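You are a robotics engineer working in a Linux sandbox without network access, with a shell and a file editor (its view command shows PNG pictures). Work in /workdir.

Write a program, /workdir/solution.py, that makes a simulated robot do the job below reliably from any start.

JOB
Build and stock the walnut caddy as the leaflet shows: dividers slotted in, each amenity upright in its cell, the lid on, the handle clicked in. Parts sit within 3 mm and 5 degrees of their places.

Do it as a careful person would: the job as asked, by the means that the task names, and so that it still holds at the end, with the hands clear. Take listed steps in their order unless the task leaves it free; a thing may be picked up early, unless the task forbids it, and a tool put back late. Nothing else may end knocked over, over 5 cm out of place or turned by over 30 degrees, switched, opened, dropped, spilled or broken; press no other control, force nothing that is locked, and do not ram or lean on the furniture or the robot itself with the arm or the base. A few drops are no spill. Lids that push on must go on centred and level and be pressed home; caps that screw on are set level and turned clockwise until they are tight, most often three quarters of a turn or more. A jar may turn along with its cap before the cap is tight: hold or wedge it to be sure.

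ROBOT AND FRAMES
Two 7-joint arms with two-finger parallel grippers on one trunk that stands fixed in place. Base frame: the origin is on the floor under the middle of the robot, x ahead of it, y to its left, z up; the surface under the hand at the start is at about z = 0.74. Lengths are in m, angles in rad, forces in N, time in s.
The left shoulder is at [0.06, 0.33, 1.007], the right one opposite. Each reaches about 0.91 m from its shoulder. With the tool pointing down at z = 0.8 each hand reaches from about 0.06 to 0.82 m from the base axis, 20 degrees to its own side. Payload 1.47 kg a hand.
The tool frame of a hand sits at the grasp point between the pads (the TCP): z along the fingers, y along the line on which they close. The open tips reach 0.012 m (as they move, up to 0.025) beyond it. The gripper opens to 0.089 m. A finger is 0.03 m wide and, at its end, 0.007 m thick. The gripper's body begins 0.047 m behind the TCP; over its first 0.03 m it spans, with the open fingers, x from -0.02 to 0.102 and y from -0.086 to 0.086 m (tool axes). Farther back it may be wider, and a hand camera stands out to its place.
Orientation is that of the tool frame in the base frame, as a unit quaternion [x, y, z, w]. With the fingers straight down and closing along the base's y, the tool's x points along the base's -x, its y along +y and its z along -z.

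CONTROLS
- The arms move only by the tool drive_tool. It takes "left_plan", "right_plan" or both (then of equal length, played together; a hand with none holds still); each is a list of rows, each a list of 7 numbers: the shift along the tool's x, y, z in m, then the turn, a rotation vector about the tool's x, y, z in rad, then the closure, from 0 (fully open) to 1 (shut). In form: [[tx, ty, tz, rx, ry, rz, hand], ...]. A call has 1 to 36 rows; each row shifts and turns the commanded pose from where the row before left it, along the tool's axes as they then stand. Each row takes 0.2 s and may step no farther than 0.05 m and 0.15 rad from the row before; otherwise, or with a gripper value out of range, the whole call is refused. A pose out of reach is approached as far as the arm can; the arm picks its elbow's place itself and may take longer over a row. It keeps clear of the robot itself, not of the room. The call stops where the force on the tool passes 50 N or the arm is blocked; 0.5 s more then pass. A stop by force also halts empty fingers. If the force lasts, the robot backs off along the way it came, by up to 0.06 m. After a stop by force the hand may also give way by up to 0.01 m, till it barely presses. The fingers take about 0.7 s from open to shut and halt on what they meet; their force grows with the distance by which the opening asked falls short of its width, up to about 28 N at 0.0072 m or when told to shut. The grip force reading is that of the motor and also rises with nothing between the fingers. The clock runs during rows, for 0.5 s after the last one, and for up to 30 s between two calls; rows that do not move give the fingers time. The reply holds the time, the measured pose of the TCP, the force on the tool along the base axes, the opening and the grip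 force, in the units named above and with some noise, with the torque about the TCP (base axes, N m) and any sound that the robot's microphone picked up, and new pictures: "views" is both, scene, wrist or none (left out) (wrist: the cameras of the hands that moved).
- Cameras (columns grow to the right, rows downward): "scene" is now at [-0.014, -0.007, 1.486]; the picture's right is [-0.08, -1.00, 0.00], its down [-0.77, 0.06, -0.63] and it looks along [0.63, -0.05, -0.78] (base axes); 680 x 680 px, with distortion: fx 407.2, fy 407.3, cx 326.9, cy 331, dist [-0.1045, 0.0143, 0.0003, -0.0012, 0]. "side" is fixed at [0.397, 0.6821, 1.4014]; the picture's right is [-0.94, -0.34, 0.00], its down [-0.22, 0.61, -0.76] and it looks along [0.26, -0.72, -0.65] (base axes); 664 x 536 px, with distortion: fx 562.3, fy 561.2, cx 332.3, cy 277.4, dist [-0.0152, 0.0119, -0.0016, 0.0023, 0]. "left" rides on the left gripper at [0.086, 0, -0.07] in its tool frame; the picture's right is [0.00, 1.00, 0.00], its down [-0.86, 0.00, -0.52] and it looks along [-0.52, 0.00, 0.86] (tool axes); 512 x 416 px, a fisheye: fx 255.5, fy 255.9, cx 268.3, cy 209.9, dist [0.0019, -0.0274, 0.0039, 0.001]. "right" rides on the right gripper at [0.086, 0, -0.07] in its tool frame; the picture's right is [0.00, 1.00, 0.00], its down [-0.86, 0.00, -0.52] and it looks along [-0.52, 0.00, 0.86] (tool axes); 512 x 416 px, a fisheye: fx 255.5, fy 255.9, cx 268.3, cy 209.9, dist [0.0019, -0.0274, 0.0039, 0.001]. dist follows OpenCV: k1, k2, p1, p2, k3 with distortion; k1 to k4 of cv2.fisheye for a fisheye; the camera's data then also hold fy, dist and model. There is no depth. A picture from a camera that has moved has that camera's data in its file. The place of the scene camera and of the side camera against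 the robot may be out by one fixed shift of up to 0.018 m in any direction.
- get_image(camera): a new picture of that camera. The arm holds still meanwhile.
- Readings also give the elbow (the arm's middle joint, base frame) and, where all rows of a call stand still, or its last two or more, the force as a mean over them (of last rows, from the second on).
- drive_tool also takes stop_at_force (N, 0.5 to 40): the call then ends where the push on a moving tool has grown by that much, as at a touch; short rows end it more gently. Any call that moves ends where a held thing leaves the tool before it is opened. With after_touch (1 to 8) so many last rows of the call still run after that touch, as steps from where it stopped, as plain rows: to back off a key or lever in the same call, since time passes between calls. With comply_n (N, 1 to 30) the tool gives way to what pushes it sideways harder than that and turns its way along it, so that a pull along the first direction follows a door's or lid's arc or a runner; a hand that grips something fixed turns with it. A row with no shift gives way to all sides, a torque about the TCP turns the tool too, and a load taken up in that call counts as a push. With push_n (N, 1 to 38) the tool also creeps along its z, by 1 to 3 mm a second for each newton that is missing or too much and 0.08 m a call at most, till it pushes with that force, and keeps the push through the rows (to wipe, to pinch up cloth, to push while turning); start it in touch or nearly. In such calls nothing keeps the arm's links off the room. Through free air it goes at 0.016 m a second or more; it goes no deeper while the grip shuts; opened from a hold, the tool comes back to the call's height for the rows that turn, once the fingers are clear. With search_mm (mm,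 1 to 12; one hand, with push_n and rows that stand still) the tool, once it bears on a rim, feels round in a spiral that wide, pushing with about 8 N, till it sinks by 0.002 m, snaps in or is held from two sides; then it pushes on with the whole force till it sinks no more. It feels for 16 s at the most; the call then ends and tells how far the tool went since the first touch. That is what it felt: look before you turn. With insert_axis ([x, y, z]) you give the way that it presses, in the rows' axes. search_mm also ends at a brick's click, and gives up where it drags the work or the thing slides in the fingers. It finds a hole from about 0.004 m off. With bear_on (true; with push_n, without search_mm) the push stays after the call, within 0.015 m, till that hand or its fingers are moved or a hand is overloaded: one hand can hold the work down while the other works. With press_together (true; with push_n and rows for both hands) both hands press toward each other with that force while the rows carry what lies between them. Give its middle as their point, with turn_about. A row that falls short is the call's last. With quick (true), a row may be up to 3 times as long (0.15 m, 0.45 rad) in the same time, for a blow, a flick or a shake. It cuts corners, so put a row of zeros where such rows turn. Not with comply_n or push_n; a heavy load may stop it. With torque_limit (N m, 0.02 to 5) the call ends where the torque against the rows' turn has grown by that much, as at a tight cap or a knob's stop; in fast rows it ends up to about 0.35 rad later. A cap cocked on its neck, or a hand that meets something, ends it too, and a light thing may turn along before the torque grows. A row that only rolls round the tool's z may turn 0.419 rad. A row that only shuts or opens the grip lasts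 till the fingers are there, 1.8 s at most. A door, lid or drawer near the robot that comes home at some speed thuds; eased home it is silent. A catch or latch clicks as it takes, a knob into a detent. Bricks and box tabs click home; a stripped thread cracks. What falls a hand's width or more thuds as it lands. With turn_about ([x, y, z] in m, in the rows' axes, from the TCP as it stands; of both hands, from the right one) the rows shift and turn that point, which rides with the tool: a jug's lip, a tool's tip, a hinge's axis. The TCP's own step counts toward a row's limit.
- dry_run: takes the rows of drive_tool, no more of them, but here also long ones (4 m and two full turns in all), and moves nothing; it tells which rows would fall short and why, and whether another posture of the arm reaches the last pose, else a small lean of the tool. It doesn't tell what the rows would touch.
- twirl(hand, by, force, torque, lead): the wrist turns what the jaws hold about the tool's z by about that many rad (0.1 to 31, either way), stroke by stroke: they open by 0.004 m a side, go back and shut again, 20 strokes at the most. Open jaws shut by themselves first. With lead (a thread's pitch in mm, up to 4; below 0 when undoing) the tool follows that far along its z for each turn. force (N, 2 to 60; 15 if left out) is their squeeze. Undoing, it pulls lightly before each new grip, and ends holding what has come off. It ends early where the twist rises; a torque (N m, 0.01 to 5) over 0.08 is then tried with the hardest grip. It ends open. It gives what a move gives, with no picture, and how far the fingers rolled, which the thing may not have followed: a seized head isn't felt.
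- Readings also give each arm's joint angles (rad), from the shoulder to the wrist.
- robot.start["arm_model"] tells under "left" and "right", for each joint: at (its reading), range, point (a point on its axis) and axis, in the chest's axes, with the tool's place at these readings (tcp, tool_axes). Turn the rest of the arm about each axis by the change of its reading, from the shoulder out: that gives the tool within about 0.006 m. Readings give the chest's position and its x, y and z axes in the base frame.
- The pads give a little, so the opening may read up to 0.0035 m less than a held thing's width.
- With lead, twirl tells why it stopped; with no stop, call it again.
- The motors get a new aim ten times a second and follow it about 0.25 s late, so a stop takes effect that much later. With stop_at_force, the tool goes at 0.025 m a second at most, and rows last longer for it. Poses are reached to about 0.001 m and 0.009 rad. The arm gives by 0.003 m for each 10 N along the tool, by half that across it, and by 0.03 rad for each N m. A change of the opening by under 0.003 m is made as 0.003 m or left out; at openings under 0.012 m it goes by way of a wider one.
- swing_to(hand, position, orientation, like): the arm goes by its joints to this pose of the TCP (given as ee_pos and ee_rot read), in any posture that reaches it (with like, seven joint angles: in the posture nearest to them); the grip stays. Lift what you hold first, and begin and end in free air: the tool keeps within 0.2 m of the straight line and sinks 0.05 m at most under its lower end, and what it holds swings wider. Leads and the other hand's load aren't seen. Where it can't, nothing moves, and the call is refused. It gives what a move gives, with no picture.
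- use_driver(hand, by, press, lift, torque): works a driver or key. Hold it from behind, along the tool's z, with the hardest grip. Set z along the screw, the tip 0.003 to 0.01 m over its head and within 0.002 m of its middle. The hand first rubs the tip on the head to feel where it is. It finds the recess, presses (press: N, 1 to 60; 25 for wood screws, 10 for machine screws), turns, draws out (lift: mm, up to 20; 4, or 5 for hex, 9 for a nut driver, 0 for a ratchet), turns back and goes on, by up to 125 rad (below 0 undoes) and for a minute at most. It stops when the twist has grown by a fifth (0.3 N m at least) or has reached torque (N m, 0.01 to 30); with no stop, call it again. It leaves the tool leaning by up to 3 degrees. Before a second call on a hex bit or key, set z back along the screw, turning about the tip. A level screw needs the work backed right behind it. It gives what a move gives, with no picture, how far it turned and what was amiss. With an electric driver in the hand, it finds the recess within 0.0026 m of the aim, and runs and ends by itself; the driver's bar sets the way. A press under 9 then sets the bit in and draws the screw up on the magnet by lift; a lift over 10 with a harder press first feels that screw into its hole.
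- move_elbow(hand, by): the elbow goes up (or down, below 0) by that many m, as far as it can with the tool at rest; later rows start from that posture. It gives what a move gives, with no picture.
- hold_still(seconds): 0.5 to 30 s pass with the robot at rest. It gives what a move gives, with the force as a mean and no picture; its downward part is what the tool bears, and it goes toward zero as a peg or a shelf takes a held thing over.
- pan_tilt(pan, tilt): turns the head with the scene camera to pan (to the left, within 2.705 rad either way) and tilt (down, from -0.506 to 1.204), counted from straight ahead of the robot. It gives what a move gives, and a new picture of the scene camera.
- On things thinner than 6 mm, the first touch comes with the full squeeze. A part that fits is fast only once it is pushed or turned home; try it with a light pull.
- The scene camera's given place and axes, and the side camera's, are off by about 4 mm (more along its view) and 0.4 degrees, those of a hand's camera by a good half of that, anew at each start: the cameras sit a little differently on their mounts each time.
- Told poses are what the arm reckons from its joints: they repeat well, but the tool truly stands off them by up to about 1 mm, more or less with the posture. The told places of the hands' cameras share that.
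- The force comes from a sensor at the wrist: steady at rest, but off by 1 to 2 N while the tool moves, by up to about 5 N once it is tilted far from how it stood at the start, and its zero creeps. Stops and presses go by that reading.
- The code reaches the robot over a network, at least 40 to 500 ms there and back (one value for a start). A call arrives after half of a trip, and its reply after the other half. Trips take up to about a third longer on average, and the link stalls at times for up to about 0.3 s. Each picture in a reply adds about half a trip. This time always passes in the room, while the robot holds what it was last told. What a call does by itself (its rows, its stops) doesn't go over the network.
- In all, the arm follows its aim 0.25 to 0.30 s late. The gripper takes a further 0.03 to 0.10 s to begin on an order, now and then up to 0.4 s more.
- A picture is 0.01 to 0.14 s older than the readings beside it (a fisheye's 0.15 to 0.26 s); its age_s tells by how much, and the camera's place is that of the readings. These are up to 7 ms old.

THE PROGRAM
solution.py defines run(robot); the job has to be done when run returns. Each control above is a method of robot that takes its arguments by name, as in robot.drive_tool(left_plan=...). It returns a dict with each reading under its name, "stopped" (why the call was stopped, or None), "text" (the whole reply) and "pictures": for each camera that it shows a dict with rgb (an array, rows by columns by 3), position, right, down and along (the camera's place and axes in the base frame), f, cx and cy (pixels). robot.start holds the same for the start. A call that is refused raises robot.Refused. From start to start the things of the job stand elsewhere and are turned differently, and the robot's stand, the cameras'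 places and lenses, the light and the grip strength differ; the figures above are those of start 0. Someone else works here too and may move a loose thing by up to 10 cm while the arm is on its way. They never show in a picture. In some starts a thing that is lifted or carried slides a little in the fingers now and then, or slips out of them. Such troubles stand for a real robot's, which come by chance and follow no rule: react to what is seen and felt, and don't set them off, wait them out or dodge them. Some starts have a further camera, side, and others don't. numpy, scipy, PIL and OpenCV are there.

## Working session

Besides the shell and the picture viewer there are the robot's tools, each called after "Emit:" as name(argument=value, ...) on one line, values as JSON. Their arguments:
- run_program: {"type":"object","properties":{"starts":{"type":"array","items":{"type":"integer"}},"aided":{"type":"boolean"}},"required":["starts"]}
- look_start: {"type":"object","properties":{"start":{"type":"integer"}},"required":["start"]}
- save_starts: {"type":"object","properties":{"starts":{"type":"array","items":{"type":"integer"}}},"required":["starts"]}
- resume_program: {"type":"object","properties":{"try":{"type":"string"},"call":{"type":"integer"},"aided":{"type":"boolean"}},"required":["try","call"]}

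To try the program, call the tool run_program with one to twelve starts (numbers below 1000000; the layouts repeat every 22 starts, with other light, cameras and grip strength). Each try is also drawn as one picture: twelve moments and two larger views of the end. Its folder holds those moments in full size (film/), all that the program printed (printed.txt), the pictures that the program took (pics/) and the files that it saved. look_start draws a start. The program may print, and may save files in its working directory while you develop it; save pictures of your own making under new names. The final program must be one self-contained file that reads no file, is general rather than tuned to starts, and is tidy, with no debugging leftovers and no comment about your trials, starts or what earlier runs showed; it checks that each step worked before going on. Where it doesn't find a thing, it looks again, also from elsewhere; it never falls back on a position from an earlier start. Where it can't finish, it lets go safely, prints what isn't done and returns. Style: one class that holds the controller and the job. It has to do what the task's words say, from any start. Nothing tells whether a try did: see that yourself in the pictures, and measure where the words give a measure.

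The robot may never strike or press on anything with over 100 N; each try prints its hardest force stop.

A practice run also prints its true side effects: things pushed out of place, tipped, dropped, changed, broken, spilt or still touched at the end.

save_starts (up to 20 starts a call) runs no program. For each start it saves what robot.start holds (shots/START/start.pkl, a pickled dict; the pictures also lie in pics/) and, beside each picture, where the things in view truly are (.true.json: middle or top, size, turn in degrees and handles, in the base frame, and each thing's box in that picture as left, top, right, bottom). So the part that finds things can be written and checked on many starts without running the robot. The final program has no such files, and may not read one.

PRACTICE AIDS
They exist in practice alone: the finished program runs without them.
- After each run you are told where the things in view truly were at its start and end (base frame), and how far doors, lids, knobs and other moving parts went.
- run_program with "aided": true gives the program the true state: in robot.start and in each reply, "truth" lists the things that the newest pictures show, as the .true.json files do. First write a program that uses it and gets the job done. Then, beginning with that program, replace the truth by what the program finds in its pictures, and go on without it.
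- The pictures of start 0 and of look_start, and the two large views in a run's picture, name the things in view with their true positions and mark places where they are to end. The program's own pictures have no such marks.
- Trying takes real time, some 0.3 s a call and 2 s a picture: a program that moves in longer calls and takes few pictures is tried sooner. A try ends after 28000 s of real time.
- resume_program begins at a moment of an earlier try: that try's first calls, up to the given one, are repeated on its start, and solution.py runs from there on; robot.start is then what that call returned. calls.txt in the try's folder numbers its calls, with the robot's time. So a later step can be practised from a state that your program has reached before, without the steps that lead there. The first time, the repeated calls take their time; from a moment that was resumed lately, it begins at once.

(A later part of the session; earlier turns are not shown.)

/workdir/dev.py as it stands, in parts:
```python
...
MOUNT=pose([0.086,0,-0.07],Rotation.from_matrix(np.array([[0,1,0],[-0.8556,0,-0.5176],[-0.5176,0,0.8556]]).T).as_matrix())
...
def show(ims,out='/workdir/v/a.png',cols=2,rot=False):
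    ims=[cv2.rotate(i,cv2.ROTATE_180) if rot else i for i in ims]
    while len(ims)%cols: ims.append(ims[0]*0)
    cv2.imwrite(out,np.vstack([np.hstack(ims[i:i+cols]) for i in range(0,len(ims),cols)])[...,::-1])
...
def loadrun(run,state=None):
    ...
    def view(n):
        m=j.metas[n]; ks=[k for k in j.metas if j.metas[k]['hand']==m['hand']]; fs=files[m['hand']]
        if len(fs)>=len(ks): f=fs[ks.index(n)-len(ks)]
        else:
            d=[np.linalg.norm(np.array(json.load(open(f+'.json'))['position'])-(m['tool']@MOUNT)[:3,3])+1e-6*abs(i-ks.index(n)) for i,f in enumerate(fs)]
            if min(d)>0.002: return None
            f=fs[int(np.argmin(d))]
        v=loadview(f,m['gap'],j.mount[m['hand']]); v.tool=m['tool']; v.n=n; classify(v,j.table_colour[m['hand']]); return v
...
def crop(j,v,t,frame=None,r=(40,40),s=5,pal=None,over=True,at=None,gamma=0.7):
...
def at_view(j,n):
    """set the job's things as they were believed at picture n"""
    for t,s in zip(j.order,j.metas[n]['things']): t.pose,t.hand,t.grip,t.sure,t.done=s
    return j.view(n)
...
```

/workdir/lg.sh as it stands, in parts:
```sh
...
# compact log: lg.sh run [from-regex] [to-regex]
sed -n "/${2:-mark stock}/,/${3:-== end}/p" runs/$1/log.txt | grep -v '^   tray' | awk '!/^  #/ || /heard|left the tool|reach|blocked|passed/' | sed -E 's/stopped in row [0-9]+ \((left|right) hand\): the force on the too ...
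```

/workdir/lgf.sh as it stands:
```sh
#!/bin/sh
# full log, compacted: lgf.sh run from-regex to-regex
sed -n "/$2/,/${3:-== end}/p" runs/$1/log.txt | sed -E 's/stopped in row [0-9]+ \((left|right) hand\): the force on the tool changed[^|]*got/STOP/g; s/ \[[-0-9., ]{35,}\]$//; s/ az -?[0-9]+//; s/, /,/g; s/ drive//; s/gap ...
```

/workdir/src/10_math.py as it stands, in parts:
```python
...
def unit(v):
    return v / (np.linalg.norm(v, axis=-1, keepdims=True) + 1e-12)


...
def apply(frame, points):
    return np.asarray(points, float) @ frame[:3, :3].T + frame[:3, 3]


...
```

View /workdir/v/a.png

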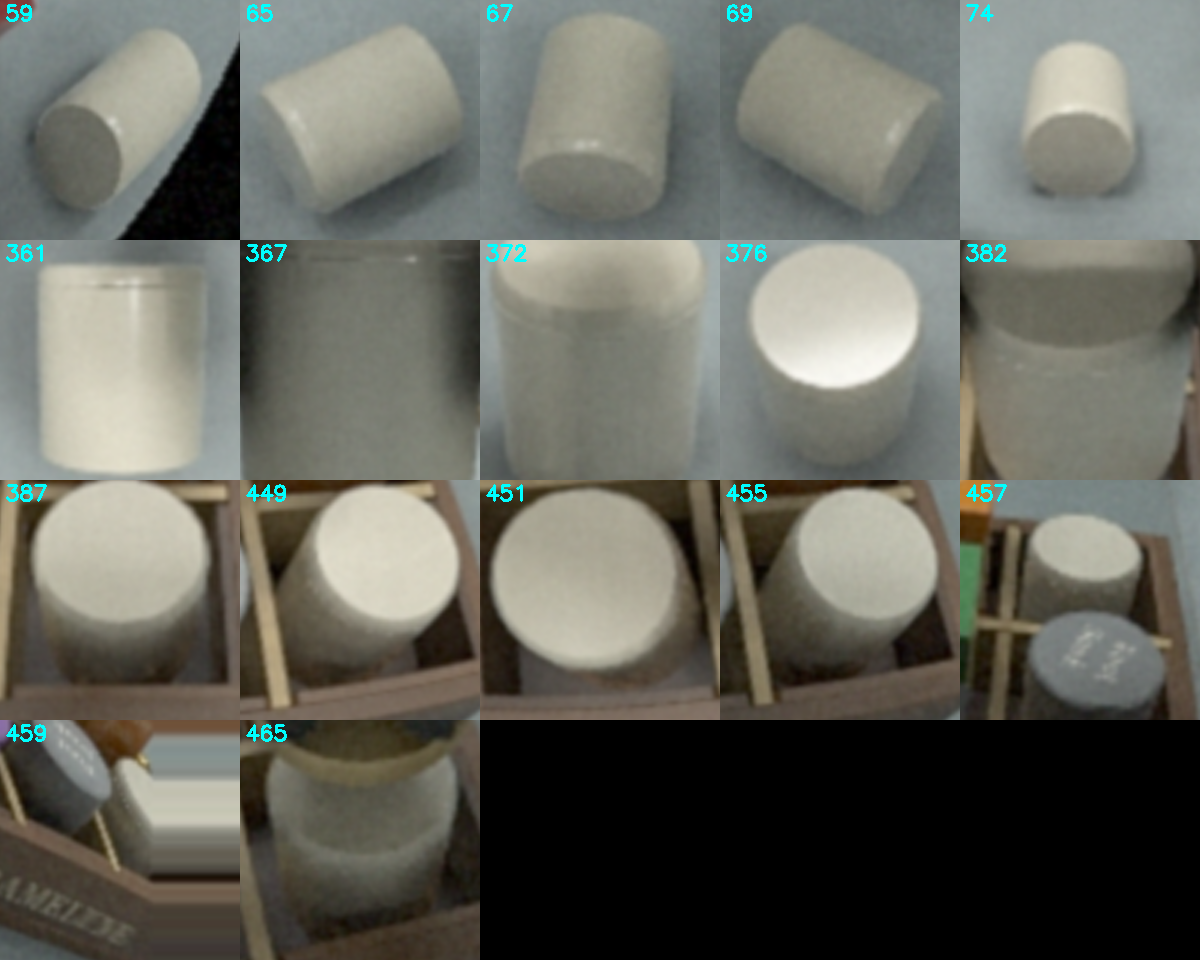

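```bash
cd /workdir && for r in 45 57 58 61 63; do echo == $r; grep -A1 -E '(find|track) cream jar|(find|track) lid' runs/020_start$r/log.txt | grep -v '^--' | grep -v '^  #' | cut -c1-120| head -14; done; cat > t3.py <<'E'
from dev import *
ims=[]
for r in (45,57,58,61,63):
  j=loadrun('020_start%d'%r); k=[]
  for n in sorted(j.metas):
    at_view(j,n); t=j.jar
    if t.pose is None or t.hand or j.lid.done or j.lid.hand: continue
    m=j.metas[n]; eye=(m['tool']@MOUNT)
    d=eye[:3,3]-apply(t.pose,t.shape.middle)
    if np.linalg.norm(d)>0.25 or unit(-d)@eye[:3,2]<0.75: continue
    k.append(n)
  for n in [k[int(i)] for i in np.linspace(0,len(k)-1,5)]:
    at_view(j,n); ims.append(crop(j,j.view(n),t,r=(40,40),s=3,over=False))
show(ims,cols=5)
E
python t3.py
```

```text
== 45
   find lid 22 [0.4777 0.1481 0.7524] tilt 0.0 az -84 yaw 0.0 1.23
   find hand cream 22 [0.7891 -0.3147 0.7572] tilt 89.3 az -1 yaw 179.5 0.98
   find cream jar 22 [0.4252 -0.2564 0.7402] tilt 0.0 az 152 yaw 0.0 1.19
   find foot soak 22 [0.6313 -0.3949 0.7518] tilt 0.1 az 96 yaw 0.0 1.0
   track cream jar [0.4255 -0.2559 0.7402] tilt 0.1 az 171 yaw 0.0 1.03 moved [ 0.2  0.6 -0. ]
   marks 8.4500475 None
   track cream jar [0.5072 -0.1242 0.7618] tilt 0.1 az 35 yaw -15.5 1.0 moved [ 0.4 -0.4  0. ]
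   marks 8.691351 None
   track cream jar [0.5073 -0.1245 0.7628] tilt 0.1 az 46 yaw -15.5 1.17 moved [-0.4 -0.1  0.7]
   marks 8.283266 None
   track cream jar [0.5075 -0.1241 0.7632] tilt 0.0 az 129 yaw -15.5 1.15 moved [0.  0.1 0.2]
   marks 8.241288 None
   track lid [0.4771 0.1483 0.7524] tilt 0.1 az -93 yaw 0.0 1.04 moved [-0.7  0.2  0. ]
   track lid [0.5045 -0.1233 0.8002] tilt 0.4 az 136 yaw -0.6 0.86 moved [-0.6 -0.6  0. ]
== 57
   find lid 22 [0.3865 0.1921 0.7387] tilt 0.0 az -36 yaw 0.0 1.25
   find hand cream 22 [0.7522 -0.2141 0.7514] tilt 0.1 az 146 yaw 0.0 1.17
   find cream jar 22 [0.3885 -0.1109 0.7396] tilt 0.1 az 21 yaw -0.0 1.11
   find foot soak 22 [0.5688 -0.1288 0.7507] tilt 0.1 az 86 yaw -0.0 1.16
   track cream jar [0.3878 -0.1112 0.7396] tilt 0.0 az 22 yaw -0.0 0.99 moved [-0.7 -0.3 -0. ]
   marks 8.12858 None
   track cream jar [0.5062 -0.0242 0.7615] tilt 0.5 az 162 yaw -0.2 0.83 moved [0.2 0.1 0. ]
   marks 7.373564 None
   track cream jar [0.5067 -0.0238 0.7613] tilt 0.5 az 165 yaw -0.3 1.05 moved [ 0.1 -0.  -0.1]
   marks 7.5369997 None
   track cream jar [0.5067 -0.0239 0.7613] tilt 0.5 az 167 yaw -0.2 1.06 moved [ 0.   0.  -0.2]
   marks 7.232984 None
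   track cream jar [0.5069 -0.0242 0.7612] tilt 0.5 az 168 yaw -0.2 1.05 moved [ 0. -0.  0.]
   marks 7.8347683 None
== 58
   find lid 22 [0.4951 0.3827 0.7474] tilt 41.6 az 172 yaw -176.7 1.02
   find lid 22 [0.4938 0.3833 0.7477] tilt 37.6 az 176 yaw -171.3 1.07
   find hand cream 22 [0.8263 -0.1265 0.7574] tilt 89.2 az 1 yaw -177.8 0.9
   find cream jar 22 [0.4617 -0.0405 0.7403] tilt 0.1 az 54 yaw -0.0 1.23
   find foot soak 22 [0.6199 -0.0294 0.7505] tilt 0.2 az 118 yaw 0.0 1.19
   track cream jar [0.4629 -0.0403 0.7403] tilt 0.1 az 65 yaw -0.0 0.97 moved [ 1.2  0.2 -0. ]
   marks 10.897176 None
   track cream jar [0.5581 0.0765 0.7622] tilt 0.4 az -169 yaw 15.3 0.87 moved [-0.5 -0.2  0. ]
   marks 8.367555 None
   track cream jar [0.5573 0.0763 0.7616] tilt 0.4 az -169 yaw 15.2 1.08 moved [ 0.2 -0.2 -0.3]
   marks 8.616781 None
   track cream jar [0.5572 0.0759 0.7618] tilt 0.3 az -169 yaw 15.2 1.11 moved [-0.1 -0.  -0.1]
   marks 8.3671255 None
   track lid [0.4942 0.3838 0.7475] tilt 36.4 az -179 yaw -167.0 0.96 moved [ 0.4  0.5 -0.2]
== 61
   find lid 22 [0.4488 0.2816 0.7511] tilt 55.2 az -179 yaw -179.2 1.08
   find hand cream 22 [0.7315 -0.2001 0.7521] tilt 0.1 az 102 yaw 0.0 1.11
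   find cream jar 22 [0.4238 -0.0809 0.7392] tilt 0.1 az -33 yaw 0.0 1.2
   find foot soak 22 [0.5697 -0.1288 0.7506] tilt 0.1 az 93 yaw 0.0 1.14
   track cream jar [0.4242 -0.0808 0.7392] tilt 0.0 az -5 yaw -0.0 1.04 moved [0.4 0.2 0. ]
   marks 8.935547 None
   track cream jar [0.5064 -0.0223 0.7618] tilt 0.4 az -118 yaw -15.3 0.88 moved [-0.4  0.1  0. ]
   marks 8.694792 None
   track cream jar [0.5063 -0.0227 0.7617] tilt 0.4 az -117 yaw -15.4 1.12 moved [-0.  -0.2 -0. ]
   marks 8.3615465 None
   track cream jar [0.5063 -0.0228 0.7617] tilt 0.4 az -126 yaw -15.4 1.14 moved [ 0.  0. -0.]
   marks 8.2599325 None
   track lid [0.4495 0.2820 0.7511] tilt 54.9 az -176 yaw -175.5 0.99 moved [ 0.7  0.4 -0. ]
   track lid [0.5055 -0.0248 0.7987] tilt 0.6 az -137 yaw -45.3 0.87 moved [-0.3 -1.   0. ]
== 63
   find lid 22 [0.3992 0.2245 0.7392] tilt 0.0 az -3 yaw 0.0 1.27
   find hand cream 22 [0.7979 -0.1670 0.7578] tilt 89.1 az 0 yaw -179.6 0.98
   find cream jar 22 [0.4103 -0.1257 0.7409] tilt 0.0 az -57 yaw 0.0 0.99
   find cream jar 22 [0.4103 -0.1257 0.7409] tilt 0.0 az -57 yaw 0.0 0.99
   find foot soak 22 [0.5696 -0.0792 0.7511] tilt 0.1 az 99 yaw 0.0 1.03
   track cream jar [0.4098 -0.1252 0.7409] tilt 0.0 az 133 yaw 0.0 0.95 moved [-0.5  0.6 -0. ]
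   marks 7.0754848 None
   track cream jar [0.5075 0.0269 0.7615] tilt 0.1 az -102 yaw 0.3 0.91 moved [ 0.6 -0.2  0. ]
   marks 8.671522 None
   track cream jar [0.5076 0.0267 0.7618] tilt 0.1 az -124 yaw 0.3 1.11 moved [-0.1 -0.2  0.4]
   marks 8.089813 None
   track lid [0.3994 0.2248 0.7392] tilt 0.0 az -105 yaw 0.0 1.13 moved [0.2 0.3 0. ]
   track lid [0.5066 0.0268 0.7988] tilt 0.1 az -138 yaw 15.3 0.86 moved [0.7 0.1 0. ]
   misfit lid 0.6 0.1
```

View /workdir/v/a.png

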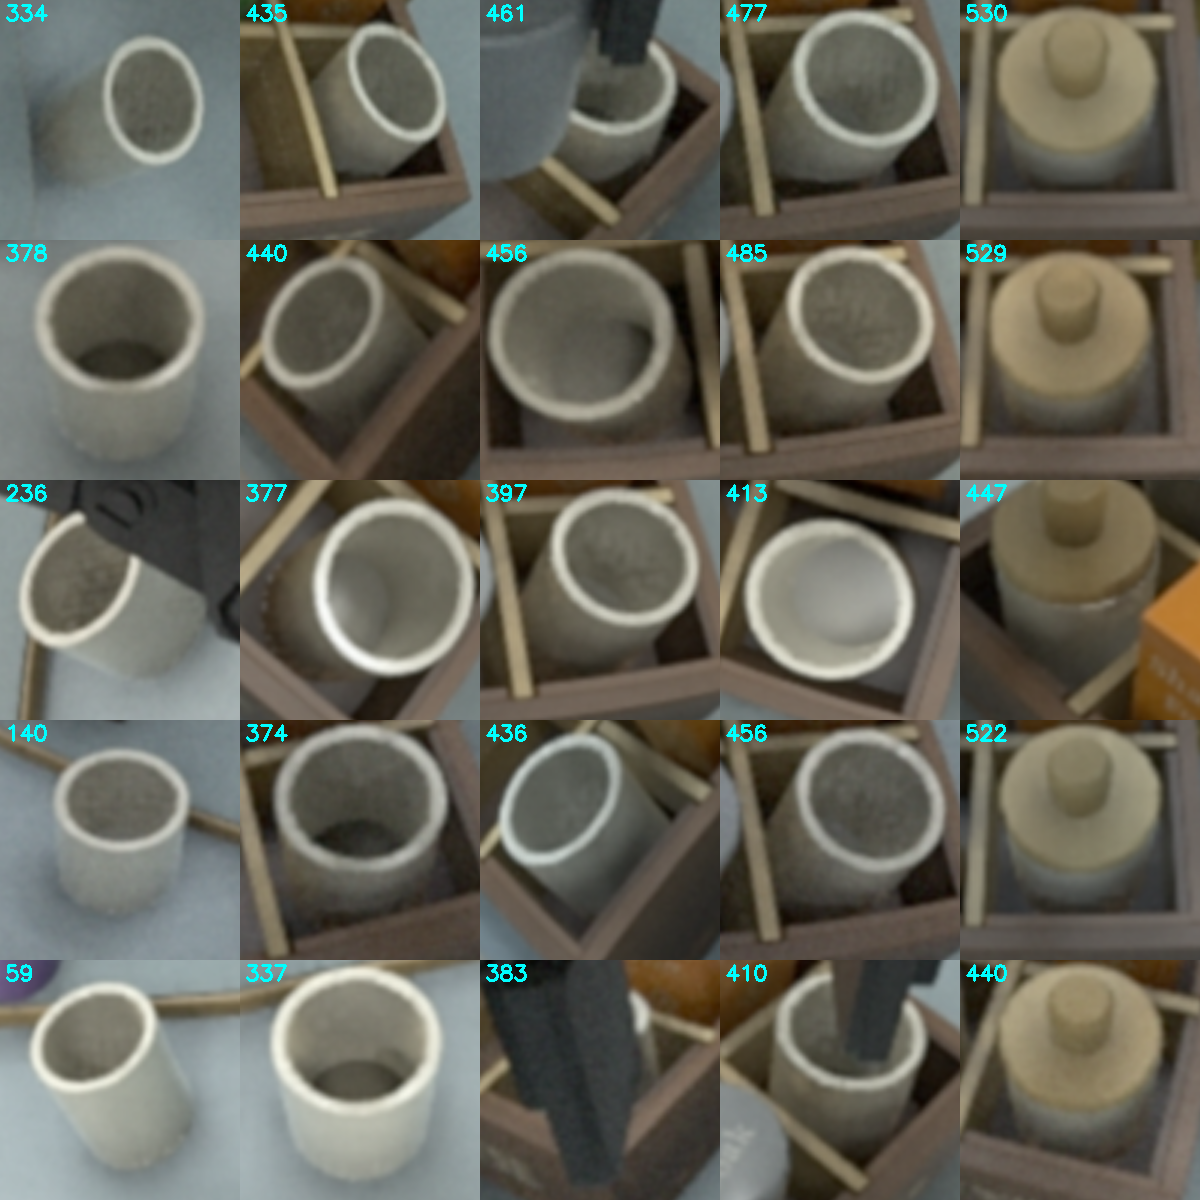

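```bash
cd /workdir && for r in 45 56 57 58 61 63; do echo == $r; grep -E '^   (find|track|marks)' runs/020_start$r/log.txt | awk '/marks/{if(($2!="None" && $2+0<2.2)||$3!="None"||$2=="None") print p, "=>", substr($2,1,4), substr($3,1,4); next}{p=$0; sub(/\[.*\] tilt/,"tilt",p); sub(/ az.*/,"",p)}' | head -24; done
```

```text
== 45
   track shaving foam tilt 0.1 => 2.05 None
   track shaving foam tilt 0.0 => 2.08 None
   track shaving foam tilt 0.1 => 2.10 None
== 56
   find cream jar 3 tilt 89.5 => None None
   find cream jar 3 tilt 89.5 => None None
   find cream jar 3 tilt 89.5 => 1.78 None
   find face scrub 3 tilt 88.0 => None None
   find short divider 3 tilt 0.1 => 1.33 0.99
   track cream jar tilt 88.8 => None None
   track cream jar tilt 0.3 => None None
   track cream jar tilt 0.3 => 1.05 None
   track cream jar tilt 0.2 => 1.80 None
   track face scrub tilt 0.1 => 1.47 None
   track face scrub tilt 0.2 => 1.94 None
   track body butter tilt 0.1 => 1.93 None
   track body butter tilt 0.3 => 2.04 None
   track foot soak tilt 0.1 => 2.01 None
   track foot soak tilt 0.1 => 2.02 None
== 57
   find face scrub 3 tilt 87.7 => None None
   find face scrub 3 tilt 87.7 => None None
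   find face scrub 3 tilt 87.7 => None 3.22
   track face scrub tilt 87.1 => None None
   track face scrub tilt 0.1 => 1.84 None
   track body butter tilt 0.5 => 1.67 None
   track foot soak tilt 0.3 => 2.02 None
== 58
   track body butter tilt 0.1 => 2.06 None
   track sewing kit tilt 0.4 => None None
== 61
   find shoe sponge 3 tilt 89.8 => None None
   find shoe sponge 3 tilt 89.8 => None None
   find shoe sponge 3 tilt 89.8 => None None
   find shoe sponge 3 tilt 89.8 => None None
   find shoe sponge 3 tilt 89.8 => None None
   find body butter 3 tilt 87.5 => None None
   find body butter 3 tilt 87.5 => None None
   find body butter 3 tilt 87.5 => None 2.32
   track shoe sponge tilt 89.7 => None None
   track shoe sponge tilt 0.1 => None None
   track shoe sponge tilt 0.2 => 0.57 None
   track shoe sponge tilt 0.2 => None None
   track shoe sponge tilt 89.8 => None None
   track shoe sponge tilt 90.0 => None None
   track shoe sponge tilt 0.1 => None None
   track body butter tilt 87.5 => None None
   track body butter tilt 0.2 => 1.72 None
   track body butter tilt 0.1 => 2.14 None
== 63
   find face scrub 3 tilt 87.7 => None None
   track face scrub tilt 87.7 => None None
   track face scrub tilt 0.2 => 1.97 None
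   track body butter tilt 0.1 => 2.12 None
   track foot soak tilt 0.1 => 1.93 None
   track sewing kit tilt 0.3 => None None
   track sewing kit tilt 0.3 => None None
```

```bash
cd /workdir && for r in 45 57 58 61 63; do echo == $r; sed -n '/mark stock/,$p' runs/020_start$r/log.txt | grep -E '^ plan|NO PLAN|missing|REFUSED|out of reach|left the tool|heard|   find|relay|blocked|^== mark' | sed -E 's/ az -?[0-9]+//; s/e\[[^]]*\]//; s/F \[.*gap/gap/' | awk '/^== mark/{if(n>1)printf "%s",b; b="";n=0;next}{b=b substr($0,1,130) "\n"; n++}'; done
```

```text
== 45
 plan long divider home r (sl0 w2.0 r15.2)>(sl0 w2.1 r12.7) c0.1 g22
 plan long divider home r (sl0 w2.0 r17.6)>(sl0 w2.1 r12.7) c0.1 g22
 plan mouth rinse aside r (sl20 w3.1 r2.9)>(sl20 w2.2 r3.9) c1.5 g22
 plan mouth rinse home l (sl55 w2.0 r3.7)>(sl35 w2.0 r6.0) c2.9 g22
 plan hand cream aside r (sl19 w3.2 r3.6)>(sl20 w2.2 r3.9) c1.5 g7
 plan hand cream home l (sl56 w2.0 r3.6)>(sl35 w1.4 r4.4) c3.0 g22
 plan shaving foam aside r (sl0 w1.2 r30.0)>(sl0 w1.3 r30.0) c0.1 g22
 plan shaving foam aside r (sl0 w1.3 r30.0)>(sl0 w1.3 r30.0) c0.1 g22
 plan shaving foam aside r (sl0 w1.3 r30.0)>(sl0 w1.3 r30.0) c0.1 g22
 plan shaving foam aside r (sl0 w1.3 r30.0)>(sl0 w1.3 r30.0) c0.1 g22
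 plan shaving foam home l (sl0 w2.0 r30.0)>(sl0 w2.3 r0.4) c0.2 g22
 plan handle home l (sl12 w1.9 r30.0)>(sl12 w2.3 r30.0) c0.8 g22
  #559 t1230 drive l [0.5569, -0.0459, 0.9103]  gap 0.0172 27.5  heard: snap 
 plan hand cream home r (sl0 w0.6 r10.5)>(sl0 w0.6 r9.7) c0.1 g22
  #580 t1276 drive r [0.6133, -0.1229, 0.913]  gap 0.0 19.7 stopped in row 6 (right hand): the held thing left the tool; the comma
   find hand cream 3 [0.6675 0.6036 0.7676] tilt 89.3 yaw -177.1 0.41
   find hand cream 3 [0.6128 -0.1226 0.7631] tilt 0.0 yaw 0.0 0.99
== 57
   find face scrub 3 [0.5542 -0.3733 0.7589] tilt 87.7 yaw -82.5 1.13
 plan long divider home l (sl0 w2.0 r12.5)>(sl0 w2.1 r12.7) c0.1 g22
 plan sewing kit home r (sl0 w1.3 r16.3)>(sl0 w0.8 r25.5) c0.2 g22
  #314 t720 drive r [0.5734, -0.2561, 0.9498]  gap 0.0324 0.1 stopped in row 13 (right hand): the held thing left the tool; the co
   find sewing kit 3 [0.5734 -0.2563 0.7508] tilt 0.0 yaw 21.8 1.27
 plan sewing kit home r (sl0 w1.3 r16.4)>(sl0 w0.8 r25.5) c0.2 g22
 plan face scrub aside r (sl58 w1.0 r8.2)>(sl30 w1.1 r28.2) c2.3 g22
 plan face scrub home l (sl0 w0.7 r30.0)>(sl0 w0.7 r5.7) c0.0 g22
 plan handle home l (sl12 w1.7 r30.0)>(sl12 w2.1 r30.0) c0.8 g22
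  #556 t1249 drive l [0.5582, 0.0544, 0.9104]  gap 0.0173 27.7  heard: snap 
== 58
 plan hand cream aside r (sl34 w3.4 r3.0)>(sl35 w2.2 r3.8) c2.4 g14
 plan hand cream home l (sl57 w1.8 r3.5)>(sl35 w1.7 r6.2) c3.0 g22
 plan hand cream home l (sl0 w0.7 r11.7)>(sl0 w0.7 r13.5) c0.1 g14
 plan shaving foam home r (sl10 w3.3 r22.0)>(sl10 w2.2 r1.0) c0.7 g22
 plan shaving foam home l (sl0 w2.0 r1.8)>(sl0 w2.0 r1.7) c0.1 g7
 plan handle home l (sl22 w1.6 r30.0)>(sl22 w1.9 r30.0) c1.5 g22
  #473 t1250 drive l [0.6086, 0.1551, 0.9098]  gap 0.0176 27.6  heard: snap 
== 61
   find shoe sponge 3 [0.8549 -0.3033 0.7576] tilt 89.8 yaw 48.9 1.19
   find body butter 3 [0.5032 -0.3830 0.7599] tilt 87.5 yaw -82.1 1.14
 plan long divider home l (sl0 w2.0 r13.0)>(sl0 w2.1 r12.7) c0.1 g22
 plan shoe sponge aside r (sl45 w3.5 r5.0)>(sl45 w3.1 r19.1) c3.0 g22
 plan shoe sponge home l (sl0 w1.9 r30.0)>(sl0 w2.0 r1.1) c0.1 g22
 plan shoe sponge aside r (sl45 w1.9 r21.1)>(sl45 w2.0 r5.0) c2.9 g22
 plan shoe sponge aside l (sl45 w2.0 r4.9)>(sl45 w1.9 r19.1) c2.9 g22
 plan shoe sponge home r (sl0 w2.0 r30.0)>(sl0 w2.3 r1.1) c0.2 g22
 plan face scrub home r (sl0 w0.7 r30.0)>(sl0 w0.8 r5.8) c0.1 g22
 plan face scrub home l (sl0 w0.7 r5.8)>(sl0 w0.7 r5.8) c0.1 g22
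 plan body butter aside r (sl57 w0.9 r8.3)>(sl30 w1.1 r28.2) c2.3 g22
 plan body butter home l (sl0 w1.2 r30.0)>(sl0 w1.3 r2.7) c0.1 g22
 plan lid home r (sl35 w1.2 r13.7)>(sl20 w1.2 r7.0) c1.3 g22
 plan lid home l (sl1 w0.7 r6.8)>(sl0 w0.7 r7.0) c0.1 g22
 plan handle home l (sl12 w1.7 r30.0)>(sl12 w2.1 r30.0) c0.8 g22
  #554 t1389 drive l [0.5572, 0.0543, 0.9104]  gap 0.0171 28.1  heard: snap 
== 63
   find face scrub 3 [0.4277 -0.2262 0.7570] tilt 87.7 yaw 175.2 1.28
 plan long divider home l (sl0 w1.9 r13.0)>(sl0 w2.0 r12.7) c0.1 g22
 plan hand cream aside r (sl19 w3.4 r5.2)>(sl20 w2.3 r3.9) c1.6 g14
 plan hand cream home l (sl56 w1.8 r3.6)>(sl35 w1.8 r5.8) c2.9 g22
 plan shaving foam home l (sl0 w2.3 r13.6)>(sl0 w2.1 r1.3) c0.2 g22
  #309 t721 drive l [0.6255, -0.053, 0.8881]  gap 0.0323 0.1 stopped in row 6 (left hand): the held thing left the tool; the comma
   find shaving foam 3 [0.6247 -0.0553 0.7511] tilt 0.1 yaw 4.4 1.24
 plan shaving foam home l (sl0 w2.2 r13.9)>(sl0 w2.1 r1.3) c0.2 g22
 plan face scrub aside l (sl58 w4.5 r6.8)>(sl30 w4.5 r28.2) c2.5 g22
 plan face scrub home r (sl0 w0.9 r30.0)>(sl0 w0.9 r5.8) c0.1 g22
 plan handle home l (sl12 w1.6 r30.0)>(sl12 w2.0 r30.0) c0.8 g22
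  #466 t1087 drive l [0.5587, 0.104, 0.9103]  gap 0.0175 27.9  heard: snap 
```

```bash
cd /workdir && grep -n -E 'passed|blocked|REFUSED|out of reach' runs/020_start56/log.txt | cut -c1-330 | head -30; grep -n "^ plan" runs/020_start56/log.txt | tail -14
```

```text
769:  REFUSED swing_to it found no way there; nothing moved
770:  REFUSED swing_to it found no way there; nothing moved
771:  REFUSED swing_to it found no way there; nothing moved
772:  REFUSED swing_to it found no way there; nothing moved
883:  #614 t1453 drive r [0.4606, 0.1141, 0.8599] e[45.8 -115.5 -1.7|37 11 -243] F [3.1, -12.9, 0.4] T [1.59, 0.4, -0.33] gap 0.0144 27.8  right hand out of reach, approached as far as the arm can: row 7 (row 7: the arm would meet the other arm; short by 0.018 m and 0.035 rad) [0.216, 0.667, 0.771, 1.634, -0.485, 1.026, -2.035]
1199:  #854 t1941 drive r [0.4179, 0.0298, 0.8576] e[119.9 -80.1 -5.1|40 104 -311] F [0.8, 0.1, 1.1] T [-0.01, 0.02, -0.04] gap 0.0144 27.5 stopped in row 7 (left hand): the force on the tool passed its limit at 56 N (the readings are from after the stop) (hand on the other arm); the commanded pose is now the measured one stoppe
1203:  #858 t1952 drive r [0.4216, 0.0112, 0.9213] e[1.4 -14.1 -108.7|-72 25 -44] F [0.2, -1.5, 1.8] T [0.16, -0.04, -0.01] gap 0.0204 0.0 stopped in row 7 (left hand): the force on the tool passed its limit at 70 N (the readings are from after the stop) (hand on the other arm); the commanded pose is now the measured one stopped
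1204:  #859 t1954 drive r [0.42, 0.002, 0.952] e[-1.6 -9.2 -78.0|-58 29 -25] F [-0.5, -0.7, 1.3] T [0.08, -0.09, 0.01] gap 0.0204 0.1 stopped in row 6 (left hand): the force on the tool passed its limit at 67 N (the readings are from after the stop) (hand on the other arm); the commanded pose is now the measured one stopped in r
1205:  #860 t1956 drive r [0.4176, -0.0074, 0.9841] e[-2.4 -9.4 -45.9|-72 36 -24] F [0.0, -0.4, 1.3] T [0.07, -0.08, 0.02] gap 0.0204 0.0 stopped in row 5 (left hand): the force on the tool passed its limit at 58 N (the readings are from after the stop) (hand on the other arm); the commanded pose is now the measured one stopped 
576: plan body butter home l (sl0 w1.3 r30.0)>(sl0 w1.3 r1.5) c0.1 g22
601: plan foot soak home l (sl0 w1.5 r10.8)>(sl0 w1.4 r2.9) c0.1 g22
671: plan lid home r (sl0 w0.7 r13.5)>(sl0 w0.9 r7.0) c0.1 g22
782: plan lid home r (sl0 w0.7 r14.1)>(sl0 w0.9 r7.0) c0.1 g22
896: plan lid home l (sl0 w0.6 r14.0)>(sl0 w0.7 r7.0) c0.1 g22
997: plan lid home l (sl0 w0.7 r14.0)>(sl0 w0.7 r7.0) c0.1 g22
1104: plan lid home r (sl0 w0.8 r14.2)>(sl0 w0.9 r7.0) c0.1 g22
1214: plan lid home l (sl0 w0.7 r14.0)>(sl0 w0.7 r7.0) c0.1 g22
1323: plan lid home l (sl0 w0.7 r14.0)>(sl0 w0.7 r7.0) c0.1 g22
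1430: plan lid home l (sl0 w0.7 r14.0)>(sl0 w0.7 r7.0) c0.1 g22
1537: plan lid home l (sl0 w0.7 r14.2)>(sl0 w0.7 r7.0) c0.1 g22
1644: plan lid home l (sl0 w0.7 r13.3)>(sl0 w0.7 r7.0) c0.1 g22
1745: plan lid home l (sl1 w0.7 r12.6)>(sl0 w0.7 r7.0) c0.1 g22
1846: plan lid home l (sl0 w0.7 r11.3)>(sl0 w0.7 r7.0) c0.1 g22
```

```bash
cd /workdir && sed -n '755,781p' runs/020_start56/log.txt | cut -c1-140; echo; N=60 W=135 ./lgf.sh 020_start58 'plan hand cream home l .sl57' 'mark hand cream' | grep -v '^  #.*t[0-9]* swing' | head -40
```

```text
  #518 t1246 drive r [0.5051, -0.0207, 0.8478] e[-0.1 0.2 -0.1|-0 -7 2] F [0.2, 0.2, 0.6] T [-0.03, 0.02, 0.01] gap 0.0144 28.1   
  #519 t1248 drive r [0.5051, -0.0214, 0.8435] e[-0.1 -0.5 10.6|-0 -5 -1] F [0.2, -0.1, 0.7] T [-0.01, 0.04, 0.02] gap 0.0144 28.1 stopped i
   in [-0.6  1.1  0. ] [-0.5  0.7  7.6]
  #520 t1250 drive r [0.506, -0.0222, 0.8473] e[-0.5 1.0 -0.6|1 3 2] F [0.0, 0.4, 0.6] T [-0.07, -0.02, 0.01] gap 0.0144 28.0   
  #521 t1252 drive r [0.5065, -0.0229, 0.8431] e[0.0 0.3 10.2|1 3 2] F [-0.1, 0.2, 1.2] T [-0.05, 0.03, 0.01] gap 0.0144 27.3 stopped in row
   in [ 0.7 -1.1  0. ] [ 0.6 -0.8  7.2]
  #522 t1253 drive r [0.5063, -0.0231, 0.8604] e[-0.2 -0.2 0.0|0 0 0] F [0.1, 0.2, 0.2] T [-0.03, 0.01, 0.01] gap 0.0144 28.0   
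  #523 t1258 drive r [0.4125, 0.2296, 0.8596] e[-1.4 -0.3 -0.8|1 -5 4] F [-0.1, 0.3, 0.5] T [-0.04, -0.01, 0.01] gap 0.0144 28.1   
  #524 t1260 drive r [0.4124, 0.2288, 0.7916] e[-1.5 -1.1 -1.8|-1 -5 4] F [0.0, 0.1, 0.8] T [-0.03, 0.0, 0.01] gap 0.0144 28.1   
  #525 t1264 drive r [0.413, 0.23, 0.7774] e[-0.9 0.1 4.0|-1 -5 4] F [0.1, 0.1, 1.1] T [-0.04, 0.04, 0.01] gap 0.0144 27.9 stopped in row 11
   in [0. 0. 0.] [-0.7  0.1  1. ]
  #526 t1266 drive r [0.4128, 0.2287, 0.7776] e[-0.2 -1.3 0.2|0 0 0] F [-0.1, 0.3, 0.5] T [-0.07, 0.0, 0.0] gap 0.0204 0.1   
  #527 t1268 drive r [0.4133, 0.2295, 0.8372] e[0.3 -0.7 -0.2|0 0 0] F [-0.2, 0.3, 0.4] T [-0.05, -0.02, 0.0] gap 0.0204 0.1   
  #528 t1271 drive r [0.3539, 0.1284, 1.0202] e[6.0 1.5 -9.8|-27 -6 -25] F [16.8, 25.3, -20.7] T [-0.89, -0.23, -0.55] gap 0.0204 0.1   
  REFUSED swing_to it found no way there; nothing moved
  REFUSED swing_to it found no way there; nothing moved
  REFUSED swing_to it found no way there; nothing moved
  REFUSED swing_to it found no way there; nothing moved
  #529 t1278 swing r [0.3997, -0.4198, 1.0299]  F [-0.1, 0.3, 0.6] T [-0.06, -0.02, 0.0] gap 0.0204 0.1   
  #530 t1280 swing l [0.4228, 0.2158, 1.0296]  F [0.3, 0.2, -1.1] T [0.0, -0.01, 0.0] gap 0.0888 0.1   
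  #531 t1283 drive l [0.3951, 0.2238, 0.8873] e[0.0 0.0 -0.1|-0 2 -4] F [0.4, 0.1, -0.5] T [0.0, 0.03, 0.0] gap 0.0888 0.1   
  #533 t1286 drive l [0.422, 0.215, 1.0301] e[-0.1 -0.2 0.1|-0 2 -4] F [0.3, -0.1, -0.9] T [0.03, 0.01, 0.0] gap 0.0888 0.0   
  #534 t1288 swing l [0.4201, 0.2071, 1.0307]  F [0.9, 0.2, -0.9] T [0.03, 0.11, 0.03] gap 0.0888 0.0   
  #535 t1291 drive l [0.4075, 0.2111, 0.8878] e[-0.0 -0.0 0.4|-4 -0 -1] F [0.5, -0.1, -1.1] T [0.06, 0.07, 0.02] gap 0.0888 0.0   
  #537 t1295 drive l [0.4288, 0.2146, 0.8874] e[0.3 -0.9 -0.0|1 -1 1] F [0.4, 0.2, -0.8] T [0.03, 0.1, 0.0] gap 0.0888 0.2   
   find lid 3 [0.4138 0.2297 0.7403] tilt 0.0 az -150 yaw -0.0 1.28
   misfit lid 269.6 0.0

 plan hand cream home l (sl57 w1.8 r3.5)>(sl35 w1.7 r6.2) c3.0 g22
  #237 t644 r [0.3506,0.008,1.0302] e[0.5 -0.2 0.2|0 0 0] F [-0.1,0.0,0.6] T [-0.06,-0.03,-0.01] 0.0395 0.0
  #240 t655 l [0.3501,0.0699,0.8288] e[0.1 0.2 0.1|3 -0 1] F [0.1,-0.4,-0.2] T [0.02,0.04,0.0] 0.0563 0.0
   track hand cream [0.3513 0.0046 0.7576] tilt 88.6 yaw 87.3 0.99 moved [ 1.  -0.4 -0.4]
  #242 t659 l [0.3504,0.0695,0.7989] e[-0.4 0.3 0.1|-1 -0 1] F [0.4,-0.5,-0.2] T [0.03,0.06,-0.03] 0.0563 0.1
  #243 t661 l [0.3508,0.0697,0.7692] e[0.1 0.5 0.4|-1 -0 1] F [0.1,-0.6,0.1] T [0.07,0.05,0.01] 0.0563 0.0
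  #244 t663 l [0.3507,0.0696,0.7684] e[-0.0 0.4 -0.4|-1 -0 1] F [0.0,-0.2,0.0] T [0.05,0.05,0.0] 0.0325 28.1
   grip 0.0325 28.1 [ 0.  -0.2  0. ] [-0.039   0.4101 -0.4292]
  #245 t667 l [0.3504,0.0695,0.8768] e[-0.3 0.3 -0.0|-1 -0 1] F [0.1,-0.2,-0.9] T [0.01,0.05,0.01] 0.0325 27.7
  #246 t672 l [0.6526,0.066,0.8763] e[-0.8 -0.1 -0.5|-2 -1 -4] F [0.6,-0.1,-0.9] T [0.01,0.08,0.09] 0.0325 27.7
   tray left [0.6087 0.1552 0.7518] tilt 0.0 yaw 0.1 0.76
   load left 1 shift [-1.1  0.1  1.9] turn [-0.2  0.7  0.1] [0.77 0.77]
  #248 t675 l [0.6547,0.0667,0.8613] e[0.1 0.2 -0.2|-2 -2 -2] F [0.4,-0.3,-0.8] T [0.04,0.06,0.09] 0.0325 28.1
  #249 t678 l [0.6547,0.0664,0.8279] e[0.1 -0.1 4.4|-2 -2 -2] F [0.4,-0.1,0.0] T [-0.01,0.05,0.09] 0.0325 27.5 STOP
   in [0. 0. 0.] [ 0.2 -0.3  1.4]
  #250 t680 l [0.6547,0.0663,0.8279] e[0.0 -0.1 0.0|0 0 0] F [0.4,0.0,-0.4] T [0.01,0.05,0.09] 0.0392 0.0
  #251 t683 l [0.6545,0.0666,0.888] e[-0.1 0.1 0.1|0 0 0] F [0.2,0.0,-0.3] T [0.0,0.03,0.08] 0.0392 0.0
   tray left [0.6086 0.1550 0.7518] tilt 0.0 yaw 0.1 0.83
   track hand cream [0.6621 0.0788 0.7615] tilt 0.2 yaw 60.0 0.77 moved [1.  1.8 0. ]
   misfit hand cream 2.2 0.2
 plan hand cream home l (sl0 w0.7 r11.7)>(sl0 w0.7 r13.5) c0.1 g14
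  #253 t687 l [0.6619,0.0793,0.9234] e[0.1 0.2 -0.0|-4 1 -2] F [0.1,-0.3,-0.3] T [0.04,0.04,0.02] 0.0353 0.0
   track hand cream [0.6614 0.0775 0.7615] tilt 0.3 yaw 60.0 1.0 moved [-0.7 -1.3  0. ]
  #255 t691 l [0.6613,0.0776,0.8932] e[0.2 -0.4 -0.2|-0 3 -2] F [0.3,0.1,-0.5] T [-0.02,0.07,0.03] 0.0353 0.0
  #256 t694 l [0.6618,0.0784,0.8632] e[0.6 0.5 -0.2|-0 3 -2] F [0.2,-0.2,-0.3] T [0.03,0.06,0.02] 0.0353 0.0
  #257 t696 l [0.6618,0.0784,0.8633] e[0.6 0.5 -0.1|-0 3 -2] F [0.1,-0.2,-0.1] T [0.05,0.05,0.02] 0.0204 27.9
   grip 0.0204 27.9 [ 0.1 -0.2 -0.1] [ 0.6174  0.4942 -0.1302]
  #258 t698 l [0.6616,0.0785,0.9114] e[0.4 0.6 -0.0|-0 3 -2] F [0.2,-0.1,-0.9] T [0.02,0.04,0.01] 0.0204 27.8
  #259 t700 l [0.662,0.0773,0.9111] e[0.6 0.0 -0.3|-4 1 -5] F [0.1,-0.2,-0.8] T [0.03,0.04,0.02] 0.0204 27.5
   tray left [0.6083 0.1550 0.7519] tilt 0.0 yaw 0.1 0.8
   load left 1 shift [ 0.4  0.3 -1.6] turn [-0.   0.1  0. ] [0.78 0.79]
  #261 t703 l [0.6618,0.0776,0.8985] e[0.6 0.3 -0.2|-4 1 -6] F [0.1,-0.1,-0.9] T [0.01,0.03,0.03] 0.0204 27.9
  #262 t707 l [0.6621,0.0772,0.8635] e[0.9 -0.1 2.8|-4 1 -6] F [0.4,-0.2,-0.3] T [0.05,0.06,0.02] 0.0204 28.0 STOP
   in [0. 0. 0.] [ 0.8 -0.5 -0.2]
  #263 t709 l [0.6621,0.0772,0.8635] e[0.0 0.0 0.0|0 0 0] F [0.3,-0.2,-0.3] T [0.02,0.07,0.02] 0.0269 0.0
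  #264 t711 l [0.6621,0.0778,0.9232] e[0.1 0.4 -0.3|0 0 0] F [0.1,-0.1,-0.3] T [0.01,0.03,0.02] 0.0269 0.1
   tray left [0.6086 0.1550 0.7518] tilt 0.0 yaw 0.1 0.86
   track hand cream [0.6614 0.0765 0.7618] tilt 0.3 yaw 14.8 1.03 moved [ 0.2 -0.1 -0. ]
   misfit hand cream 0.8 0.3
== mark hand cream call 265 t711 cpu 77
```

```bash
cd /workdir && N=60 W=135 ./lgf.sh 020_start58 'plan shaving foam home r' 'mark shaving foam' | head -24; echo; N=70 W=135 ./lgf.sh 020_start61 'plan lid home r' 'mark lid' | head -42
```

```text
 plan shaving foam home r (sl10 w3.3 r22.0)>(sl10 w2.2 r1.0) c0.7 g22
  #315 t847 r [0.6953,-0.019,0.89] e[0.1 0.2 -0.2|2 4 2] F [0.5,0.1,-0.8] T [0.0,0.05,-0.01] 0.0577 0.0
   track shaving foam [0.6975 -0.0174 0.7513] tilt 0.1 yaw 19.3 1.18 moved [-1.7  0.7  0. ]
   marks 4.5409455 None
  #317 t850 r [0.6942,-0.0183,0.8595] e[0.7 0.2 -0.7|2 4 7] F [0.4,0.2,-0.6] T [-0.01,0.03,-0.01] 0.0577 0.1
  #318 t853 r [0.6939,-0.0184,0.83] e[0.4 0.2 -0.2|1 4 -1] F [0.5,0.2,-0.8] T [-0.02,0.03,-0.01] 0.0577 0.1
  #319 t855 r [0.694,-0.0184,0.8304] e[0.5 0.2 0.2|1 4 -1] F [0.3,0.2,-0.6] T [0.01,0.02,0.0] 0.0356 12.2
   grip 0.0356 12.2 [ 0.3  0.2 -0.6] [0.4842 0.2083 0.1715]
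  #320 t859 r [0.694,-0.0179,0.9499] e[0.5 0.7 -0.3|1 4 -1] F [0.5,0.3,-1.4] T [-0.02,0.03,-0.01] 0.0356 12.1
  #321 t863 r [0.6085,0.0731,0.9502] e[0.6 0.1 -0.0|-0 1 1] F [0.5,-0.4,-0.9] T [0.08,0.05,0.01] 0.0356 12.6
   tray right [0.6078 0.1548 0.7519] tilt 0.0 yaw 0.0 0.78
   load right 1 shift [ 0.1 -0.1  0.6] turn [-0.  0.  0.] [0.93 0.84]
  #323 t867 r [0.6085,0.0738,0.8754] e[0.7 0.7 -0.6|-0 1 1] F [0.1,-0.4,-0.9] T [0.08,0.0,0.0] 0.0356 12.3
  #324 t871 r [0.6086,0.0744,0.8404] e[0.8 1.3 2.4|-0 1 1] F [0.2,-0.3,-0.2] T [0.09,0.02,0.01] 0.0356 12.3 STOP
   in [0. 0. 0.] [ 0.7  1.3 -0.6]
  #325 t873 r [0.6086,0.0744,0.8404] e[0.0 0.0 0.0|0 0 0] F [0.4,-0.5,-0.5] T [0.1,0.04,0.01] 0.0409 0.1
  #326 t875 r [0.6087,0.0741,0.9008] e[0.0 -0.3 0.4|0 0 0] F [0.4,-0.2,-0.6] T [0.06,0.04,0.0] 0.0409 0.0
   tray right [0.6079 0.1545 0.7518] tilt 0.0 yaw 0.0 0.89
   track shaving foam [0.6086 0.0792 0.7619] tilt 0.1 yaw -89.7 0.96 moved [ 0.1  1.1 -0. ]
   marks 4.547069 None
   misfit shaving foam 2.8 0.3
 plan shaving foam home l (sl0 w2.0 r1.8)>(sl0 w2.0 r1.7) c0.1 g7
  #328 t880 r [0.4956,-0.01,1.03] e[0.7 -0.5 0.0|0 0 0] F [0.1,-0.4,-0.3] T [0.06,0.0,0.0] 0.0409 0.0
  #329 t883 swing r [0.3994,-0.4202,1.0302]  F [0.5,-0.2,-0.8] T [0.05,0.06,-0.01] 0.0409 0.0

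 plan lid home r (sl35 w1.2 r13.7)>(sl20 w1.2 r7.0) c1.3 g22
  #484 t1216 r [0.4751,0.0157,1.0316] e[0.0 0.2 1.6|8 -0 0] F [-0.8,0.6,-0.7] T [-0.14,-0.12,0.05] 0.0888 0.1
  #485 t1219 swing r [0.3328,0.1357,1.0299]  F [-0.4,0.0,0.7] T [-0.02,0.02,0.01] 0.0888 0.1
  #486 t1223 r [0.4188,0.2804,0.8418] e[0.1 -0.9 -0.7|0 0 1] F [-0.6,0.2,0.5] T [-0.06,-0.02,0.0] 0.0372 0.0
   track lid [0.4495 0.2820 0.7511] tilt 54.9 yaw -175.5 0.99 moved [ 0.7  0.4 -0. ]
  #488 t1226 r [0.42,0.2786,0.8121] e[0.4 -1.0 -0.5|-3 -2 0] F [-0.6,-0.2,0.8] T [0.0,0.01,0.04] 0.0372 0.0
  #489 t1229 r [0.4198,0.2788,0.7818] e[0.2 -0.8 -0.8|-3 -2 0] F [-0.7,0.0,0.3] T [-0.02,-0.05,0.02] 0.0372 0.1
  #490 t1231 r [0.4198,0.2788,0.782] e[0.2 -0.8 -0.6|-3 -0 0] F [-0.7,0.4,0.4] T [-0.08,-0.04,-0.01] 0.0148 28.6
   grip 0.0148 28.6 [-0.7  0.4  0.4] [ 0.2121 -0.8357 -0.5555]
  #491 t1234 r [0.4195,0.2789,0.8657] e[-0.1 -0.7 -0.9|-3 -2 0] F [-0.5,0.4,0.4] T [-0.08,-0.01,-0.02] 0.0148 28.2
  #492 t1238 r [0.5119,-0.0296,0.866] e[0.2 -0.6 -0.6|3 -3 1] F [0.1,-0.2,0.7] T [-0.03,-0.02,0.02] 0.0148 28.1
   tray right [0.5581 0.0550 0.7519] tilt 0.0 yaw -0.0 0.83
   load right 1 shift [ 0.1 -0.2 -0. ] turn [0.  3.1 0. ] [0.76 0.74]
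  #494 t1241 r [0.5118,-0.0294,0.8526] e[-0.0 -0.5 -0.3|3 -3 2] F [-0.3,-0.1,0.4] T [-0.04,-0.05,0.0] 0.0148 27.8
  #495 t1244 r [0.5128,-0.0294,0.8412] e[1.0 -0.5 3.3|5 -5 1] F [-0.5,0.0,1.2] T [-0.02,-0.06,0.01] 0.0148 27.9 STOP
   in [0. 0. 0.] [ 1.2 -0.3  0.3]
  #496 t1245 r [0.5132,-0.029,0.8409] e[0.4 0.4 11.7|0 0 0] F [-0.3,-0.1,1.4] T [-0.02,-0.05,0.01] 0.0148 28.0 STOP
  #497 t1247 r [0.5112,-0.03,0.8411] e[-0.3 -0.8 0.2|-2 1 0] F [-0.3,-0.5,0.9] T [0.02,-0.05,-0.01] 0.0148 28.1
  #498 t1249 r [0.5113,-0.03,0.841] e[-0.2 -0.8 0.1|0 0 0] F [-0.2,-0.4,0.9] T [0.0,-0.05,0.0] 0.0196 0.0
  #499 t1251 r [0.5106,-0.0297,0.9012] e[-0.3 0.1 0.3|0 0 0] F [-0.2,-0.3,0.6] T [0.0,-0.03,0.0] 0.0196 0.1
   tray right [0.5580 0.0551 0.7520] tilt 0.0 yaw 0.0 0.84
   track lid [0.5055 -0.0248 0.7987] tilt 0.6 yaw -45.3 0.87 moved [-0.3 -1.   0. ]
   misfit lid 2.1 0.6
 plan lid home l (sl1 w0.7 r6.8)>(sl0 w0.7 r7.0) c0.1 g22
  #501 t1255 r [0.5091,-0.0311,1.0301] e[-0.4 -0.4 0.1|0 0 0] F [-0.4,-0.2,0.2] T [-0.01,-0.06,0.0] 0.0196 0.1
  #502 t1259 swing r [0.3996,-0.4199,1.0303]  F [-0.3,-0.3,0.3] T [0.01,-0.03,0.01] 0.0196 0.0
  #503 t1264 l [0.5061,-0.0258,0.8985] e[0.9 -0.2 0.8|0 -2 1] F [0.5,0.9,-0.2] T [-0.15,0.06,-0.01] 0.0372 0.0
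   track lid [0.5068 -0.0244 0.7987] tilt 0.6 yaw -45.3 0.95 moved [1.3 0.4 0. ]
  #505 t1267 l [0.5083,-0.0243,0.8685] e[1.8 0.7 0.8|0 -2 1] F [0.5,1.3,-0.2] T [-0.21,0.06,-0.01] 0.0372 0.2
  #506 t1270 l [0.5086,-0.0244,0.8388] e[2.1 0.3 1.1|0 -4 1] F [0.5,0.8,-0.2] T [-0.13,0.07,-0.01] 0.0372 0.1
  #507 t1272 l [0.5086,-0.0244,0.8388] e[2.1 0.3 1.1|0 -2 1] F [0.5,0.8,-0.2] T [-0.14,0.07,-0.01] 0.0148 28.0
   grip 0.0148 28.0 [ 0.5  0.8 -0.2] [2.1245 0.3252 1.0912]
  #508 t1274 l [0.5089,-0.0242,0.8625] e[2.4 0.5 0.8|-2 -4 1] F [0.2,0.9,-0.6] T [-0.15,0.01,-0.01] 0.0148 27.8
  #509 t1276 l [0.5099,-0.0222,0.8623] e[1.7 0.9 0.6|1 -6 1] F [0.1,0.9,-0.3] T [-0.16,0.0,0.0] 0.0148 27.9
   tray left [0.5583 0.0554 0.7520] tilt 0.0 yaw 0.1 0.77
   load left 1 shift [-3.  -0.3  4.5] turn [-0.  3.  0.] [0.76 0.88]
  #511 t1281 swing r [0.4305,-0.1877,1.0304]  F [-0.1,-0.2,1.3] T [-0.11,0.06,0.02] 0.0196 0.0
  #512 t1284 r [0.4305,-0.1886,0.9833] e[-0.2 -0.6 -0.1|-0 2 2] F [0.4,-0.1,1.4] T [-0.15,0.11,0.06] 0.0885 0.0
   tray right [0.5583 0.0547 0.7519] tilt 0.0 yaw 0.2 0.75
   load right 1 shift [ 0.9  0.1 -1.2] turn [0.  0.2 0. ] [0.66 0.68]
  #514 t1287 l [0.5117,-0.0226,0.8501] e[2.3 0.3 0.4|-0 -3 0] F [0.0,0.9,-0.2] T [-0.16,0.0,-0.01] 0.0148 27.8
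  #515 t1289 l [0.5123,-0.023,0.846] e[2.9 -0.1 11.3|-0 -3 0] F [0.0,0.7,0.0] T [-0.14,0.03,-0.01] 0.0148 28.2 STOP
```

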